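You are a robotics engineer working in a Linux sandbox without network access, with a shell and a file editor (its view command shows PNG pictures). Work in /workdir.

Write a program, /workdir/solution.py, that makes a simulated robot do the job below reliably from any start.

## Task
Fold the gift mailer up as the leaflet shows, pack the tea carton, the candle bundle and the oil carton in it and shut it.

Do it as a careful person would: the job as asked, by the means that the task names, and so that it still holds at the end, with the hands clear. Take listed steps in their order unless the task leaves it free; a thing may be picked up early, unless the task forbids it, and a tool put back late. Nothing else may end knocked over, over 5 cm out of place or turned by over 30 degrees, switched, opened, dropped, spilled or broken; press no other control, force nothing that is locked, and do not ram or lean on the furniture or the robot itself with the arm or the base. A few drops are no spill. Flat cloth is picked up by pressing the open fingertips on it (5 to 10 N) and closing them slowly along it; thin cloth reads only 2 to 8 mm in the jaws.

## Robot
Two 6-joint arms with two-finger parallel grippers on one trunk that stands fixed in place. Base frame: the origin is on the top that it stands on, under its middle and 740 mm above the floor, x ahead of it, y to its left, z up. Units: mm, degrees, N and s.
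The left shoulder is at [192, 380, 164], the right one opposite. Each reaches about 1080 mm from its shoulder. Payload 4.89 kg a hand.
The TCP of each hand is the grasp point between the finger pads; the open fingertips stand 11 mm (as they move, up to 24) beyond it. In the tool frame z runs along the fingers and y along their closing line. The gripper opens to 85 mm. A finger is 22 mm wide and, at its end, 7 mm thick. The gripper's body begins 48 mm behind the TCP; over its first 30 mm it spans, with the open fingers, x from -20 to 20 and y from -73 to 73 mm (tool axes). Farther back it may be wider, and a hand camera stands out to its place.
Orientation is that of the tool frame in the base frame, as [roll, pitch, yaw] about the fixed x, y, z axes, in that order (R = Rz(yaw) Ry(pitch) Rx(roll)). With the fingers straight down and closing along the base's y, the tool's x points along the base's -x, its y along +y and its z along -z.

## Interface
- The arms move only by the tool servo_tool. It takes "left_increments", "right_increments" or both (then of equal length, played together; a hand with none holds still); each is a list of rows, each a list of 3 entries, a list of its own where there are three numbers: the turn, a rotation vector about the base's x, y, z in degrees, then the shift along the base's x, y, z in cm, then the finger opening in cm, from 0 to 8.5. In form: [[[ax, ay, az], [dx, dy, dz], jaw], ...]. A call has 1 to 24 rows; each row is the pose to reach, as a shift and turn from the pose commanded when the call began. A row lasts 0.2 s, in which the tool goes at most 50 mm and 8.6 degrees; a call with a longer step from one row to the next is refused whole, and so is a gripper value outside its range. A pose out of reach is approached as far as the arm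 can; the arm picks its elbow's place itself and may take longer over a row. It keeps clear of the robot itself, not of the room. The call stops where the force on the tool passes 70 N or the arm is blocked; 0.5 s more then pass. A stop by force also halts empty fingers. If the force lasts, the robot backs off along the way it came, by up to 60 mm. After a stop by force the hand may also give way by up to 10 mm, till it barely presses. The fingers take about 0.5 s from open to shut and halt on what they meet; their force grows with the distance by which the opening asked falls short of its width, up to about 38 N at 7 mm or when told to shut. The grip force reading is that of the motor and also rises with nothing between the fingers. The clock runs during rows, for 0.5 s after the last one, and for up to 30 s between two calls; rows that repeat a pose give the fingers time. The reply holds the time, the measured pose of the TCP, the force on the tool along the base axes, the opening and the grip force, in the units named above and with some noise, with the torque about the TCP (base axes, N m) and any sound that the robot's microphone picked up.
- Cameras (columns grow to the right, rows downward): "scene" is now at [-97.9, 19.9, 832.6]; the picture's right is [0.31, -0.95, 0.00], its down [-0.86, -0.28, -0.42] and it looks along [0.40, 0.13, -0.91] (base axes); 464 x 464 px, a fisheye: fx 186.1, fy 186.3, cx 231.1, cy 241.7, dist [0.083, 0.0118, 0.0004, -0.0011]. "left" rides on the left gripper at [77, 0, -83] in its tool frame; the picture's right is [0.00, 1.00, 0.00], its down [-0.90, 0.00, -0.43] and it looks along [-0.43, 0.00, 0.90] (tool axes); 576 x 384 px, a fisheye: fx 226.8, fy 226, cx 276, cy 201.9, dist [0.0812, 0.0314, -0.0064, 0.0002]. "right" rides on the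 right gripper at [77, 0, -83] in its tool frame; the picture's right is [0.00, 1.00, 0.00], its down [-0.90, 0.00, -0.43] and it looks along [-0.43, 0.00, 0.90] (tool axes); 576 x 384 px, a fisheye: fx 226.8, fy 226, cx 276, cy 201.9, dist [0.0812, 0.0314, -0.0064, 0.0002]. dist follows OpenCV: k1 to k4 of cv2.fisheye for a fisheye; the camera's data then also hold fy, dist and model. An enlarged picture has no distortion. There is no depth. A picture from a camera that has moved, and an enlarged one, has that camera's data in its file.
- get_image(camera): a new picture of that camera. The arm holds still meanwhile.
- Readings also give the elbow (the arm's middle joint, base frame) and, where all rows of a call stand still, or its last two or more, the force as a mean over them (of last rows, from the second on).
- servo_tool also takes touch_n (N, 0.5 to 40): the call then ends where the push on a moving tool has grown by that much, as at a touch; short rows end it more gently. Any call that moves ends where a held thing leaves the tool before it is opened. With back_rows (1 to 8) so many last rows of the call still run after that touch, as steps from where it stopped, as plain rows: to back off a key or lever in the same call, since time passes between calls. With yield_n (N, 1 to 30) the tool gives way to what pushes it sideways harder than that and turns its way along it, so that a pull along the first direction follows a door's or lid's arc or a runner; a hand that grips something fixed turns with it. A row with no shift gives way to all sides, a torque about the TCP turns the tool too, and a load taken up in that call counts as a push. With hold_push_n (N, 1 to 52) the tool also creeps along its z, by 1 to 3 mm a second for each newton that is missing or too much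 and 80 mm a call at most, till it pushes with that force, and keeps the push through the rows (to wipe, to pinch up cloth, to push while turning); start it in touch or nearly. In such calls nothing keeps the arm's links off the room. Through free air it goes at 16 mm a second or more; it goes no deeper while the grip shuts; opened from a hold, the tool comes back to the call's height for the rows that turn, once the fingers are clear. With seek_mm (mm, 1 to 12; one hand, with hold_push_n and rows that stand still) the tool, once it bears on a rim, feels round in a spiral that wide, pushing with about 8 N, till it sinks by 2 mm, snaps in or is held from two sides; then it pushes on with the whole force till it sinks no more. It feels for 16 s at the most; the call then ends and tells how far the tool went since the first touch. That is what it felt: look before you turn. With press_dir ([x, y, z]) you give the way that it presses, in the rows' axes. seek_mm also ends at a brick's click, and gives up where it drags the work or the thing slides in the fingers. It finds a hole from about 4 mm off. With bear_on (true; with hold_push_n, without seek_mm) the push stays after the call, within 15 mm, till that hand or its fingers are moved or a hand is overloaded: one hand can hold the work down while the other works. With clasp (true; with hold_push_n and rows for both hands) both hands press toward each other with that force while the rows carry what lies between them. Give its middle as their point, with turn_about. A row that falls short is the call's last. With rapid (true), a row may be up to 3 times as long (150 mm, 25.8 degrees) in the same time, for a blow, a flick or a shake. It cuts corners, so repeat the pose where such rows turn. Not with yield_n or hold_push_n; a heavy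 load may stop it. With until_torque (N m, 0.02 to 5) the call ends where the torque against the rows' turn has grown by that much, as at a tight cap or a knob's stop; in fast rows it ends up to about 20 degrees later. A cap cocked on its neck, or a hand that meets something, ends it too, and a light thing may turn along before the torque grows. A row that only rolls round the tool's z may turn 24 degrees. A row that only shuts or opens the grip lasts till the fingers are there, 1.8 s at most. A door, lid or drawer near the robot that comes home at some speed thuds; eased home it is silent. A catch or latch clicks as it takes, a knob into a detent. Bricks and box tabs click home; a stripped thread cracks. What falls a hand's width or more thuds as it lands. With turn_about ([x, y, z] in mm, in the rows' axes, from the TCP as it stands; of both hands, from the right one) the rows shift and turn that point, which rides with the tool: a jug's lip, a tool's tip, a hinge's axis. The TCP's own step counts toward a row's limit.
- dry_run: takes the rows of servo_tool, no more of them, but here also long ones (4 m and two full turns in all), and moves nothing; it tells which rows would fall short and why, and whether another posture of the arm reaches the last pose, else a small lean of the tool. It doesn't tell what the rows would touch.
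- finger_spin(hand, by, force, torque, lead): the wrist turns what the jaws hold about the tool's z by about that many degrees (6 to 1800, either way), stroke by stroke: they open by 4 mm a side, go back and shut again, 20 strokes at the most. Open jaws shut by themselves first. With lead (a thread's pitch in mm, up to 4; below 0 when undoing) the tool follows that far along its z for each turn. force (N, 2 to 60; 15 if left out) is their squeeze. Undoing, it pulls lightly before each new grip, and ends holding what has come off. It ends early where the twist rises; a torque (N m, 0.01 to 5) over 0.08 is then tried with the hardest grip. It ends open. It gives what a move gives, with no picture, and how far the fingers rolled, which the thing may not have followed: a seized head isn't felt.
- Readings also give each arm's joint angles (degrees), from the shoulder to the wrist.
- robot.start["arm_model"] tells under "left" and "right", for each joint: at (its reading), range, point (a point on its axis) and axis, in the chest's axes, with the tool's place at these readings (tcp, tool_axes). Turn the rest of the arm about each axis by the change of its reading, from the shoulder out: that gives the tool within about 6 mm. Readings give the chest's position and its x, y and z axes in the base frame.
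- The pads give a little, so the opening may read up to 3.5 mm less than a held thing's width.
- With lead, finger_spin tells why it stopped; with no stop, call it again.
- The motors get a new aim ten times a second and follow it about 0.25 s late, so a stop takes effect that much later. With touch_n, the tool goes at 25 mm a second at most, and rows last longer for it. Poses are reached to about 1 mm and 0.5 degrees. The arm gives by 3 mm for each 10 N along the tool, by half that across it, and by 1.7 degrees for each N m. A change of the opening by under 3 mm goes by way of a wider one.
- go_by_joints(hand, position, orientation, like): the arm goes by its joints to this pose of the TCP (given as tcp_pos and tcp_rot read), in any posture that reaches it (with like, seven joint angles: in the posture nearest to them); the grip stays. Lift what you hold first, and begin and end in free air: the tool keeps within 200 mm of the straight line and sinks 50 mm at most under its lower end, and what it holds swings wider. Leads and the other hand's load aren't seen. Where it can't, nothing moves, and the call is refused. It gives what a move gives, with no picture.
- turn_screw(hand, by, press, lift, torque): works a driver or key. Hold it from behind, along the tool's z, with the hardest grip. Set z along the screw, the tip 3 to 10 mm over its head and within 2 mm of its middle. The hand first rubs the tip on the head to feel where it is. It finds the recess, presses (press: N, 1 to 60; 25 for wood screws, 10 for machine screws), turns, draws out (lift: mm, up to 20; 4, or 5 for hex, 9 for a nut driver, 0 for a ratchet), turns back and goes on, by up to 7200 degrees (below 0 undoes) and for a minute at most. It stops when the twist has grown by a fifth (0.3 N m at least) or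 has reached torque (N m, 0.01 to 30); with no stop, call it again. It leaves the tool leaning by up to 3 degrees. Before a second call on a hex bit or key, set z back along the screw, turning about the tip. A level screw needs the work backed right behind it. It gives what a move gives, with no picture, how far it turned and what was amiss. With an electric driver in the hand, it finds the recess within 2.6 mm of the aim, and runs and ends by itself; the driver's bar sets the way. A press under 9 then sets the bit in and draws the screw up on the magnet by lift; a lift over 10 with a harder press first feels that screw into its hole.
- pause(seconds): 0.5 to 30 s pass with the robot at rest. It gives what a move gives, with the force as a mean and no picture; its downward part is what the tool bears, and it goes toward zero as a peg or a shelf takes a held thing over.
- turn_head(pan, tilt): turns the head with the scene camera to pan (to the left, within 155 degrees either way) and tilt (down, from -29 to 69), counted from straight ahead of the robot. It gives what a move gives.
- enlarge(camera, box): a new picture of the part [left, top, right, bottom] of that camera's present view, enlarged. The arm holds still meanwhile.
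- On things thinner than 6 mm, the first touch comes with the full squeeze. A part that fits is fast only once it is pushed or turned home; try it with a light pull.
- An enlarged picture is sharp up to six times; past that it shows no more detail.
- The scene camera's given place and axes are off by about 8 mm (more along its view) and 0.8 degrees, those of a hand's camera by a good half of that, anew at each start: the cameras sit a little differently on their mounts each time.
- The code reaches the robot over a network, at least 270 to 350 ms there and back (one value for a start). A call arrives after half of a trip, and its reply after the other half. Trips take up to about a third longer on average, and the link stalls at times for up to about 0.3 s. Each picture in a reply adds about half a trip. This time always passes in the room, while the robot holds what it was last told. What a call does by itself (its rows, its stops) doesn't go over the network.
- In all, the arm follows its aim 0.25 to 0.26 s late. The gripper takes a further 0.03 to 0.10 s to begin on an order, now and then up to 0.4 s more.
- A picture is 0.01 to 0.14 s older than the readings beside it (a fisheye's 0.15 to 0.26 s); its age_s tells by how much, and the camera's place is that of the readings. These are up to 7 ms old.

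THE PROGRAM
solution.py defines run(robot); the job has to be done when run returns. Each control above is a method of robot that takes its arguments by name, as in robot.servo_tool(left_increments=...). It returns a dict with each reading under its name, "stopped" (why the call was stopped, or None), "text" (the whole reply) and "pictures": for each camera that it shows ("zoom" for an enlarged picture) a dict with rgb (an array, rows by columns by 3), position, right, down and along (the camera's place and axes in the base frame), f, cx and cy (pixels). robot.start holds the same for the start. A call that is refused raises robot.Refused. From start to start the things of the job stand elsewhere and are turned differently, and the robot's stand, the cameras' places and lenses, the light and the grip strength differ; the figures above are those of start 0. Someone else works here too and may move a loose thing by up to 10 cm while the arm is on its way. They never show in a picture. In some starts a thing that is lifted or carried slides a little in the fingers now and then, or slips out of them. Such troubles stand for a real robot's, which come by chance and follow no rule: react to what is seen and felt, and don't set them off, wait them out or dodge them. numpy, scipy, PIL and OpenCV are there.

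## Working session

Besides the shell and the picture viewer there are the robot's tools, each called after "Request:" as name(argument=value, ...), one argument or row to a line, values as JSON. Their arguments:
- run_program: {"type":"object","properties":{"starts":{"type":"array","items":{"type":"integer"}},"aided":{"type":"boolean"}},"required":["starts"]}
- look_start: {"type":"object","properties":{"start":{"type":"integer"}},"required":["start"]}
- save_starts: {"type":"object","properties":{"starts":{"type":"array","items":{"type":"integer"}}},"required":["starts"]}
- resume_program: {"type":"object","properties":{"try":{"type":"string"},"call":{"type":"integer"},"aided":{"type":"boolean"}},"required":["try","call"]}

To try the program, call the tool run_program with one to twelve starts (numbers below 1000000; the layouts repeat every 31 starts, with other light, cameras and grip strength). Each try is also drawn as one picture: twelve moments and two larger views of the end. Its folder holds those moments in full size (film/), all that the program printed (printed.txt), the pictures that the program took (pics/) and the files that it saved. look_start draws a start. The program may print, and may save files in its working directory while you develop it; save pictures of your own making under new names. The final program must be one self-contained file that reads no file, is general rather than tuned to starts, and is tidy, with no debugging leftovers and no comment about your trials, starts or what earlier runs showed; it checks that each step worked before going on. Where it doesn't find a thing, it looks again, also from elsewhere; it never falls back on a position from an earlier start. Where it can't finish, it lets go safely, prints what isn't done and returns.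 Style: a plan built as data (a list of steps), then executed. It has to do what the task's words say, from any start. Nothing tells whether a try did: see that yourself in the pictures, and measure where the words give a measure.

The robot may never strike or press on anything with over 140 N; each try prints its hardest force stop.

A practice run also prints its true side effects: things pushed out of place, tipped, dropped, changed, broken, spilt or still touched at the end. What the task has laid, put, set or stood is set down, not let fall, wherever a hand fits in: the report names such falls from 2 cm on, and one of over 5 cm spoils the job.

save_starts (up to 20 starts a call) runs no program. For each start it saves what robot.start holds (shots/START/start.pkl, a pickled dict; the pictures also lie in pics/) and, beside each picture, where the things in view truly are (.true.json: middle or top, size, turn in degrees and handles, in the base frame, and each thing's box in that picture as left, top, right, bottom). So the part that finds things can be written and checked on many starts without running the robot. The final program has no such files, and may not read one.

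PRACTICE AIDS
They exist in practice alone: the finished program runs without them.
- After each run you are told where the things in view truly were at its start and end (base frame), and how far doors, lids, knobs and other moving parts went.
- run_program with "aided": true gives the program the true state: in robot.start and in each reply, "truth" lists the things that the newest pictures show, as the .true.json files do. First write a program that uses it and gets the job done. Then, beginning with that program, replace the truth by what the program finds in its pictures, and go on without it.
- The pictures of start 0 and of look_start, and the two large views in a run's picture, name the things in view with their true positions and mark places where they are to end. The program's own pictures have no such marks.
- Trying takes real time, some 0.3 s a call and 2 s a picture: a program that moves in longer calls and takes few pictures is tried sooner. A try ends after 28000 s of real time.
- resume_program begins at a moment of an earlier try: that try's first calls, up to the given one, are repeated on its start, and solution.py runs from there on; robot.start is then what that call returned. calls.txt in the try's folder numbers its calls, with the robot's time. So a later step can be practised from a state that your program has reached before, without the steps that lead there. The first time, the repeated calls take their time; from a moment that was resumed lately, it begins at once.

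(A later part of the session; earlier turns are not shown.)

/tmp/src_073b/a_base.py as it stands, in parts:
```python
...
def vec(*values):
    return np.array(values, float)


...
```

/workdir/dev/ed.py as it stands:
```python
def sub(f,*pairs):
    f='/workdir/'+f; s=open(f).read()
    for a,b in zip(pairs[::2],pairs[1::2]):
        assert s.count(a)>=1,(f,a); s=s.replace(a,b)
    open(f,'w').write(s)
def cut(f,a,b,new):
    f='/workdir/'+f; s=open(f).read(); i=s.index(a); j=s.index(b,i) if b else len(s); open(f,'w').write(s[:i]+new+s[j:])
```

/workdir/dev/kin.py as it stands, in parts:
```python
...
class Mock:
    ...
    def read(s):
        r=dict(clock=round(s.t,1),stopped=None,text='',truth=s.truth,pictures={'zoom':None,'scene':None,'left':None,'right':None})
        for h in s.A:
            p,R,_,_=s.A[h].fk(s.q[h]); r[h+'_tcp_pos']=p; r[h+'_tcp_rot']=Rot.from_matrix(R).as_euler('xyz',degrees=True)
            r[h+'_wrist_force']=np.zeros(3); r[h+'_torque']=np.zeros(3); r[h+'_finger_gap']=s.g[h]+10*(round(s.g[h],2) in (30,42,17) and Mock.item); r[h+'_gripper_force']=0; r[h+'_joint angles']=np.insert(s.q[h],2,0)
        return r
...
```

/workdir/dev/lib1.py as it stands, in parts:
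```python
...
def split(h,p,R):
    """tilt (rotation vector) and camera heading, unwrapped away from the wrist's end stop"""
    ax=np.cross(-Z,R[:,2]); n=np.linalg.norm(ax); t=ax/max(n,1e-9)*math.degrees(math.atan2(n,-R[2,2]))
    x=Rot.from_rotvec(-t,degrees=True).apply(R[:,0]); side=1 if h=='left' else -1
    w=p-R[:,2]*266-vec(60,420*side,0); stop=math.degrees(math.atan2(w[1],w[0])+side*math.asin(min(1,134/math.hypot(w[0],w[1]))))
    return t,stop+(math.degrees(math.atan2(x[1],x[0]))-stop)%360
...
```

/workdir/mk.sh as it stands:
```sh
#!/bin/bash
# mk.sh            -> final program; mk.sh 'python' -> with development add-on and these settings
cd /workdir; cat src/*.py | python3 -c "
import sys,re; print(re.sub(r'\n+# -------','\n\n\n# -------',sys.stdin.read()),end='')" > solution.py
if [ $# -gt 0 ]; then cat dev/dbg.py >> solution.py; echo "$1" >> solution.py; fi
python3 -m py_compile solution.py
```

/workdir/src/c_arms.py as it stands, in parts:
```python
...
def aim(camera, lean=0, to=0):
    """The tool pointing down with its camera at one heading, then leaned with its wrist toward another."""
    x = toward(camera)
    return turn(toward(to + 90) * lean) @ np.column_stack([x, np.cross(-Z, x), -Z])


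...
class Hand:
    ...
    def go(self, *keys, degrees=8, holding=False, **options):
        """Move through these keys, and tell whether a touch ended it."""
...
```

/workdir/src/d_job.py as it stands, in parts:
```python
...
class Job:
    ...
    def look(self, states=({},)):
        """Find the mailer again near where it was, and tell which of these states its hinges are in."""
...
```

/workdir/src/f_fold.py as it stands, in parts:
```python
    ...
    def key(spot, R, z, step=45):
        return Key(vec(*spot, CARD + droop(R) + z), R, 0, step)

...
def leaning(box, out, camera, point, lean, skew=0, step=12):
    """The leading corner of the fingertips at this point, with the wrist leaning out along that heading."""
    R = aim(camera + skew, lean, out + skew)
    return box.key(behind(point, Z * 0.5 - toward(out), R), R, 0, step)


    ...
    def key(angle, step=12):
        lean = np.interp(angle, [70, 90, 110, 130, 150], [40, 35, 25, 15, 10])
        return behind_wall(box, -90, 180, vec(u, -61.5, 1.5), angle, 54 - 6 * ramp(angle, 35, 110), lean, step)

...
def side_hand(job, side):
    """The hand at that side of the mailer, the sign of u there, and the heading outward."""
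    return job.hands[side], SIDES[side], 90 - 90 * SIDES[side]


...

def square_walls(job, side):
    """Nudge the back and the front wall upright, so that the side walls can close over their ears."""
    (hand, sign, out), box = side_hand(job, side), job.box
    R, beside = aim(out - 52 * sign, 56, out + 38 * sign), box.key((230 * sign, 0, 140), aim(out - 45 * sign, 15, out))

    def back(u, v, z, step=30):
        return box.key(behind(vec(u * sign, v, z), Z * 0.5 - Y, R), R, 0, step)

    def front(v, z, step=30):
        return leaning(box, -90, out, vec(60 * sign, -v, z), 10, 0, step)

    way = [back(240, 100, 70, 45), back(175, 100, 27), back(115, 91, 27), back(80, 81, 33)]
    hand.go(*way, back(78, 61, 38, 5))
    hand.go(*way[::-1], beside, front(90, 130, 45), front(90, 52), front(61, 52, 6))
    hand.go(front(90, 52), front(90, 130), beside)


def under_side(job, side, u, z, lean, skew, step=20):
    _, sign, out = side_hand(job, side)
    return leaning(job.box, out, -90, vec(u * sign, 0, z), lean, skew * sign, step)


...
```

Request:
resume_program(
  try="074_start46",
  call=208,
  aided=true,
)

```text
start 46: the program ran to its end; ended at 548 s after 11 calls; force stops 1, the hardest at 70 N; side effects: none; picture: runs/075_start46/film.png
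truly, at the start (base frame, mm): gift mailer middle [310.0, 286.0, 2.0], turned 100.0 degrees; tea carton middle [-16.0, 655.0, 18.0], turned 86.0 degrees; gift mailer inside top [306.0, 285.0, 3.0], turned 100.0 degrees; candle bundle middle [143.0, 639.0, 18.0], turned 81.0 degrees; oil carton middle [64.0, 647.0, 20.0], turned 86.0 degrees; gift mailer right front ear middle [380.0, 424.0, 2.0], turned to -0.0 degrees (shut 90.0, open 0.0); gift mailer left inner wall middle [347.0, 83.0, 2.0], turned to 0.0 degrees (shut 90.0, open 0.0); gift mailer left wall top middle [341.0, 119.0, 2.0], turned to 0.0 degrees (shut 90.0, open 0.0); gift mailer left front ear middle [425.0, 182.0, 2.0], turned to -0.0 degrees (shut 90.0, open 0.0); gift mailer left outer wall middle [334.0, 156.0, 2.0], turned to 0.0 degrees (shut 90.0, open 0.0); gift mailer right inner wall middle [273.0, 489.0, 2.0], turned to 0.0 degrees (shut 90.0, open 0.0); gift mailer right wall top middle [279.0, 453.0, 2.0], turned to 0.0 degrees (shut 90.0, open 0.0); gift mailer right outer wall middle [286.0, 416.0, 2.0], turned to 0.0 degrees (shut 90.0, open 0.0); gift mailer front wall middle [404.0, 303.0, 2.0], turned to 0.0 degrees (shut 90.0, open 0.0); gift mailer left back ear middle [239.0, 149.0, 2.0], turned to 0.0 degrees (shut 90.0, open 0.0)
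truly, at the end (base frame, mm): gift mailer middle [318.0, 0.0, 2.0], turned -91.0 degrees; tea carton middle [-16.0, 655.0, 18.0], turned 86.0 degrees; gift mailer inside top [322.0, 0.0, 3.0], turned -91.0 degrees; candle bundle middle [143.0, 639.0, 18.0], turned 81.0 degrees; oil carton middle [64.0, 647.0, 20.0], turned 86.0 degrees; order board middle [69.0, 646.0, 4.0], turned 84.0 degrees
truly, parts that move: gift mailer right front ear turns from 90 (shut) to 0 (open) degrees: -0 at the start, -27.9 to 151.3 on the way, 88.3 at the end; gift mailer left inner wall turns from 90 (shut) to 0 (open) degrees: 0 at the start, 0 to 54.7 on the way, 24.8 at the end; gift mailer left wall top turns from 90 (shut) to 0 (open) degrees: 0 at the start, -0.9 to 13.2 on the way, 1.2 at the end; gift mailer left front ear turns from 90 (shut) to 0 (open) degrees: -0 at the start, -27.9 to 152.8 on the way, 89.4 at the end; gift mailer left outer wall turns from 90 (shut) to 0 (open) degrees: 0 at the start, 0 to 40.8 on the way, 39.5 at the end; gift mailer right inner wall turns from 90 (shut) to 0 (open) degrees: 0 at the start, 0 to 0 on the way, 0 at the end; gift mailer right wall top turns from 90 (shut) to 0 (open) degrees: 0 at the start, -0.1 to 0 on the way, -0 at the end; gift mailer right outer wall turns from 90 (shut) to 0 (open) degrees: 0 at the start, 0 to 0.2 on the way, 0.2 at the end
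Trouble while trying to roll the left wall in and lock its tabs: stopped in row 14 (right hand): the force on the tool passed its limit at 70 N (the readings are from after the stop).
Not done: roll the left wall in and lock its tabs.
```

Request:
resume_program(
  try="074_start60",
  call=282,
  aided=true,
)

```text
start 60: the program ran to its end; ended at 722 s after 11 calls; force stops 1, the hardest at 70 N; side effects: none; picture: runs/076_start60/film.png
truly, at the start (base frame, mm): gift mailer middle [198.0, 299.0, 2.0], turned -175.0 degrees; tea carton middle [204.0, 659.0, 18.0], turned 75.0 degrees; gift mailer inside top [198.0, 295.0, 3.0], turned -175.0 degrees; candle bundle middle [357.0, 612.0, 18.0], turned 70.0 degrees; oil carton middle [280.0, 635.0, 20.0], turned 75.0 degrees; gift mailer left lid wing middle [327.0, 120.0, 2.0], turned to 0.0 degrees (shut 90.0, open 0.0); gift mailer left back ear middle [329.0, 217.0, 2.0], turned to 0.0 degrees (shut 90.0, open 0.0); gift mailer tuck flap middle [224.0, 21.0, 2.0], turned to -0.0 degrees (shut 90.0, open 0.0); gift mailer lid middle [215.0, 110.0, 2.0], turned to 0.0 degrees (shut 90.0, open 0.0); gift mailer back wall middle [207.0, 204.0, 2.0], turned to -0.0 degrees (shut 90.0, open 0.0); gift mailer left wall top middle [367.0, 315.0, 2.0], turned to 0.0 degrees (shut 90.0, open 0.0); gift mailer left outer wall middle [330.0, 311.0, 2.0], turned to 0.0 degrees (shut 90.0, open 0.0); gift mailer left inner wall middle [404.0, 318.0, 2.0], turned to 0.0 degrees (shut 90.0, open 0.0); gift mailer right lid wing middle [103.0, 100.0, 2.0], turned to 0.0 degrees (shut 90.0, open 0.0); order board middle [285.0, 634.0, 4.0], turned 73.0 degrees
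truly, at the end (base frame, mm): gift mailer middle [319.0, -2.0, 2.0], turned -92.0 degrees; tea carton middle [204.0, 659.0, 18.0], turned 75.0 degrees; gift mailer inside top [323.0, -2.0, 3.0], turned -92.0 degrees; candle bundle middle [357.0, 612.0, 18.0], turned 70.0 degrees; oil carton middle [280.0, 635.0, 20.0], turned 75.0 degrees; order board middle [285.0, 634.0, 4.0], turned 73.0 degrees
truly, parts that move: gift mailer left lid wing turns from 90 (shut) to 0 (open) degrees: 0 at the start, -1.5 to 0 on the way, 0 at the end; gift mailer left back ear turns from 90 (shut) to 0 (open) degrees: 0 at the start, -71.2 to 150.1 on the way, 87.5 at the end; gift mailer tuck flap turns from 90 (shut) to 0 (open) degrees: -0 at the start, -0 to 30.3 on the way, 12.2 at the end; gift mailer lid turns from 90 (shut) to 0 (open) degrees: 0 at the start, -61.8 to 16.2 on the way, -34 at the end; gift mailer back wall turns from 90 (shut) to 0 (open) degrees: -0 at the start, -0 to 159 on the way, 82.7 at the end; gift mailer left wall top turns from 90 (shut) to 0 (open) degrees: 0 at the start, -1 to 13.5 on the way, 1.2 at the end; gift mailer left outer wall turns from 90 (shut) to 0 (open) degrees: 0 at the start, 0 to 40.2 on the way, 38.8 at the end; gift mailer left inner wall turns from 90 (shut) to 0 (open) degrees: 0 at the start, 0 to 54.9 on the way, 25.4 at the end
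Trouble while trying to roll the left wall in and lock its tabs: stopped in row 14 (right hand): the force on the tool passed its limit at 70 N (the readings are from after the stop).
Not done: roll the left wall in and lock its tabs.
```

```bash
cd /workdir; ls -d runs/07[5-9]*; cat runs/075_*/log.txt runs/076_*/log.txt | cut -c1-170
```

```text
runs/075_start46
runs/076_start60
[1] t=525 ok resume 
  [2] STOP row 14 (right hand): the force on the tool passed l[-123, 104, 21]F[0, 0, -1] r[31, 1, 6]F[2, 0, 4]
  [3] L:-123,104,21 F(0,0,-1) g0 R:31,1,6 F(2,-0,4) g0 touch | 318,0,y-91 B84 F80 LBE87 LFE90 LI25 LO40 L-35 RBE75 RFE88
Trouble while trying to roll the left wall in and lock its tabs: stopped in row 14 (right hand): the force on the tool passed its limit at 70 N (the readings are from aft
  [5] L:-150,123,190 F(1,0,0) g0 R:30,2,6 F(2,-0,5) g0  | 318,0,y-91 
  [7] L:-790,32,300 F(0,-0,0) g0 R:29,2,6 F(2,-0,3) g0  | 318,0,y-91 
  [9] L:-790,32,300 F(-0,0,-0) g0 R:43,0,190 F(-1,1,-1) g0  | 318,0,y-91 T13
  [11] L:-790,32,300 F(-0,-1,-0) g0 R:790,33,298 F(-1,0,-0) g0  | 318,0,y-91 
[11] t=547 FAILED roll the left wall in and lock its tabs 
Not done: roll the left wall in and lock its tabs.
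[1] t=698 ok resume 
  [2] STOP row 14 (right hand): the force on the tool passed l[-123, 104, 21]F[0, 0, 0] r[32, 0, 7]F[-1, 0, 1]
  [3] L:-123,104,21 F(0,-0,-0) g0 R:32,-0,7 F(-1,-0,1) g0 touch | 319,-2,y-92 B83 F80 LBE88 LFE89 LI25 LO39 L-34 RBE73 RFE90
Trouble while trying to roll the left wall in and lock its tabs: stopped in row 14 (right hand): the force on the tool passed its limit at 70 N (the readings are from aft
  [5] L:-149,125,189 F(-1,0,-0) g0 R:31,-1,6 F(0,-0,4) g0  | 320,-2,y-92 
  [7] L:-794,33,302 F(-1,-0,1) g0 R:32,-1,6 F(2,-0,4) g0  | 319,-2,y-92 
  [9] L:-794,33,302 F(-0,1,-0) g0 R:44,-3,191 F(-0,-0,-0) g0  | 319,-2,y-92 T12
  [11] L:-794,33,302 F(-1,-0,0) g0 R:788,31,303 F(0,1,-0) g0  | 319,-2,y-92 
[11] t=721 FAILED roll the left wall in and lock its tabs 
Not done: roll the left wall in and lock its tabs.
```

```bash
cd /workdir; python3 - <<'E'
exec(open('dev/ed.py').read())
cut('src/f_fold.py',"def square_walls","def under_side",'''def square_walls(job, side):
    """Nudge the back wall upright by way of the lid's wing, then the front wall, so that the ears come down."""
    (hand, sign, out), box = side_hand(job, side), job.box
    beside = box.key((230 * sign, 0, 170), aim(out - 45 * sign, 15, out))

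    def back(u, v, z, step=30):
        return box.key((u * sign, v, z), aim(out, 50, out), 0, step)

    def front(v, z, step=30):
        return leaning(box, -90, out, vec(60 * sign, -v, z), 10, 0, step)

    hand.go(back(215, 110, 150, 45), back(185, 156, 72), back(128, 156, 72), back(128, 76, 113, 10))
    hand.go(back(128, 135, 85, 15), back(185, 135, 85), back(215, 110, 150), beside, front(90, 130, 45), front(90, 52))
    hand.go(front(61, 52, 6))
    hand.go(front(90, 52), front(90, 130), beside)


''')
E
Q=12 python3 mock.py 22 | grep -v "elbow [012]$";python3 dev/rs.py 'D.verbose=2; D.film=200; TRIES=1' "074_start46:208:roll the left:roll the left:RIGHT_HOLD" "074_start60:282:roll the left:roll the left:RIGHT_HOLD"
```

```text
push right (137+171j) 147 320.0
push left (-60+311j) -90 64.0
push right (205-56j) 90 256.0
push right (-152-92j) 0 128.0
   !! 138 fold_ear: right.palm-leaflet 1
The mailer is folded, packed and shut.
t 952
```

Request:
resume_program(
  try="074_start60",
  call=282,
  aided=true,
)

```text
start 60: the program ran to its end; ended at 766 s after 36 calls; force stops 0; side effects: none; picture: runs/077_start60/film.png
truly, at the start (base frame, mm): gift mailer middle [198.0, 299.0, 2.0], turned -175.0 degrees; tea carton middle [204.0, 659.0, 18.0], turned 75.0 degrees; gift mailer inside top [198.0, 295.0, 3.0], turned -175.0 degrees; candle bundle middle [357.0, 612.0, 18.0], turned 70.0 degrees; oil carton middle [280.0, 635.0, 20.0], turned 75.0 degrees; gift mailer left lid wing middle [327.0, 120.0, 2.0], turned to 0.0 degrees (shut 90.0, open 0.0); gift mailer left back ear middle [329.0, 217.0, 2.0], turned to 0.0 degrees (shut 90.0, open 0.0); gift mailer tuck flap middle [224.0, 21.0, 2.0], turned to -0.0 degrees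 (shut 90.0, open 0.0); gift mailer lid middle [215.0, 110.0, 2.0], turned to 0.0 degrees (shut 90.0, open 0.0); gift mailer back wall middle [207.0, 204.0, 2.0], turned to -0.0 degrees (shut 90.0, open 0.0); gift mailer left wall top middle [367.0, 315.0, 2.0], turned to 0.0 degrees (shut 90.0, open 0.0); gift mailer left outer wall middle [330.0, 311.0, 2.0], turned to 0.0 degrees (shut 90.0, open 0.0); gift mailer left inner wall middle [404.0, 318.0, 2.0], turned to 0.0 degrees (shut 90.0, open 0.0); gift mailer right lid wing middle [103.0, 100.0, 2.0], turned to 0.0 degrees (shut 90.0, open 0.0); order board middle [285.0, 634.0, 4.0], turned 73.0 degrees
truly, at the end (base frame, mm): gift mailer middle [319.0, -2.0, 2.0], turned -91.0 degrees; tea carton middle [204.0, 659.0, 18.0], turned 75.0 degrees; gift mailer inside top [323.0, -3.0, 3.0], turned -91.0 degrees; candle bundle middle [357.0, 612.0, 18.0], turned 70.0 degrees; oil carton middle [280.0, 635.0, 20.0], turned 75.0 degrees; order board middle [285.0, 634.0, 4.0], turned 73.0 degrees
truly, parts that move: gift mailer left lid wing turns from 90 (shut) to 0 (open) degrees: 0 at the start, 0 to 12.2 on the way, 1.2 at the end; gift mailer left back ear turns from 90 (shut) to 0 (open) degrees: 0 at the start, 0 to 89.6 on the way, 89.5 at the end; gift mailer tuck flap turns from 90 (shut) to 0 (open) degrees: -0 at the start, -0 to 12.3 on the way, 12.3 at the end; gift mailer lid turns from 90 (shut) to 0 (open) degrees: 0 at the start, -33.5 to 0 on the way, -28.7 at the end; gift mailer back wall turns from 90 (shut) to 0 (open) degrees: -0 at the start, -0 to 92.2 on the way, 88.1 at the end; gift mailer left wall top turns from 90 (shut) to 0 (open) degrees: 0 at the start, 0 to 98.6 on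 the way, 81.4 at the end; gift mailer left outer wall turns from 90 (shut) to 0 (open) degrees: 0 at the start, 0 to 90 on the way, 89.6 at the end; gift mailer left inner wall turns from 90 (shut) to 0 (open) degrees: 0 at the start, 0 to 104.6 on the way, 97.9 at the end
The mailer is folded, packed and shut.
```

```bash
cd /workdir; cat runs/077_*/log.txt | cut -c1-170
```

```text
[1] t=698 ok resume 
  [3] L:-130,76,113 F(-0,1,-1) g0 R:31,-1,6 F(0,-3,41) g0  | 318,0,y-90 B92 F80 LBE88 LFE89 LI26 LG12 LO40 L-15 RBE73 RFE90
  [5] L:-85,-83,133 F(0,-0,0) g0 R:31,-1,6 F(0,-2,40) g0  | 318,0,y-90 L-27
  [7] L:-61,-96,49 F(-1,-0,0) g0 R:31,-1,6 F(-0,-3,41) g0  | 318,0,y-90 
  [9] L:-61,-68,50 F(-4,-9,2) g0 R:31,0,6 F(1,-1,43) g0  | 320,-1,y-91 B89 F92
  [11] L:-232,-1,170 F(0,-0,0) g0 R:31,0,6 F(0,-1,40) g0  | 320,-1,y-91 F88
  [13] L:-105,1,55 F(-1,-1,1) g0 R:31,0,6 F(1,-1,39) g0  | 320,-1,y-91 LG1 LO89
  [15] L:-88,0,63 F(1,0,3) g34 R:31,0,6 F(1,-0,40) g0  | 320,-1,y-91 LI52 LT49
  [17] L:-89,1,29 F(0,-1,2) g24 R:31,0,6 F(0,0,40) g0  | 320,-1,y-91 LI62 LT99
  [19] L:-88,19,28 F(5,-3,4) g25 R:31,0,6 F(1,-0,40) g0  | 320,-1,y-91 
  [21] L:-94,20,29 F(-0,-4,9) g10 R:31,0,6 F(-1,0,40) g0  | 320,0,y-91 LI105 LT76
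  [23] L:-95,20,27 F(-1,-0,0) g10 R:31,0,6 F(0,-1,41) g0  | 320,0,y-91 LI101 LT79
  [24] heard click, click
  [25] L:-95,21,15 F(-2,1,9) g10 R:31,0,6 F(1,-1,40) g0  | 320,0,y-91 
  [27] L:-94,18,102 F(-0,0,-1) g30 R:31,0,6 F(1,1,40) g0  | 320,0,y-91 LI98
  [29] L:-233,-0,189 F(0,0,0) g0 R:31,1,6 F(-0,-0,40) g0  | 320,0,y-91 
  [30] look1 err [0.1, -0.6, -0.3] [90, 82, 97] | 320,0,y-91 
[30] t=749 ok roll the left wall in and lock its tabs 
The mailer is folded, packed and shut.
  [32] L:-791,14,299 F(-1,0,0) g0 R:30,-1,6 F(1,0,40) g0  | 320,0,y-91 
  [34] L:-791,13,299 F(-0,-0,0) g0 R:44,-3,176 F(-0,-0,0) g0  | 319,-2,y-91 T12
  [36] L:-791,14,299 F(-0,-0,-0) g0 R:788,49,296 F(-0,2,1) g0  | 319,-2,y-91 
```

```bash
cd /workdir; sed -i 's/hand.go(front(61, 52, 6))/hand.go(front(62, 52, 6))/' src/f_fold.py; cat > lg.sh <<'E'
#!/bin/bash
# lg.sh NNN [all]: what went off the usual way
for d in runs/$1_*; do echo "== $d"; grep -v "heard click, click$" $d/log.txt | awk -v all=$2 'all{print;next} / ok /&&!/oil|shut|goods/{next} /STOP row . \(.*held thing left/{next} /push (left|right)/{p++;next} /look[0-9]* err/{split($0,a,/[][]/); n=split(a[4],e,","); if(e[1]^2<6&&e[2]^2<6&&e[3]^2<4)next} /find .* [0-4]\.[0-9]$/{next} {print} END{print p" pushes"}' | cut -c1-150 | sed 's/  */ /g; s/, /,/g'; done
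E
./mk.sh 'pass'
```

```text
(no output)
```

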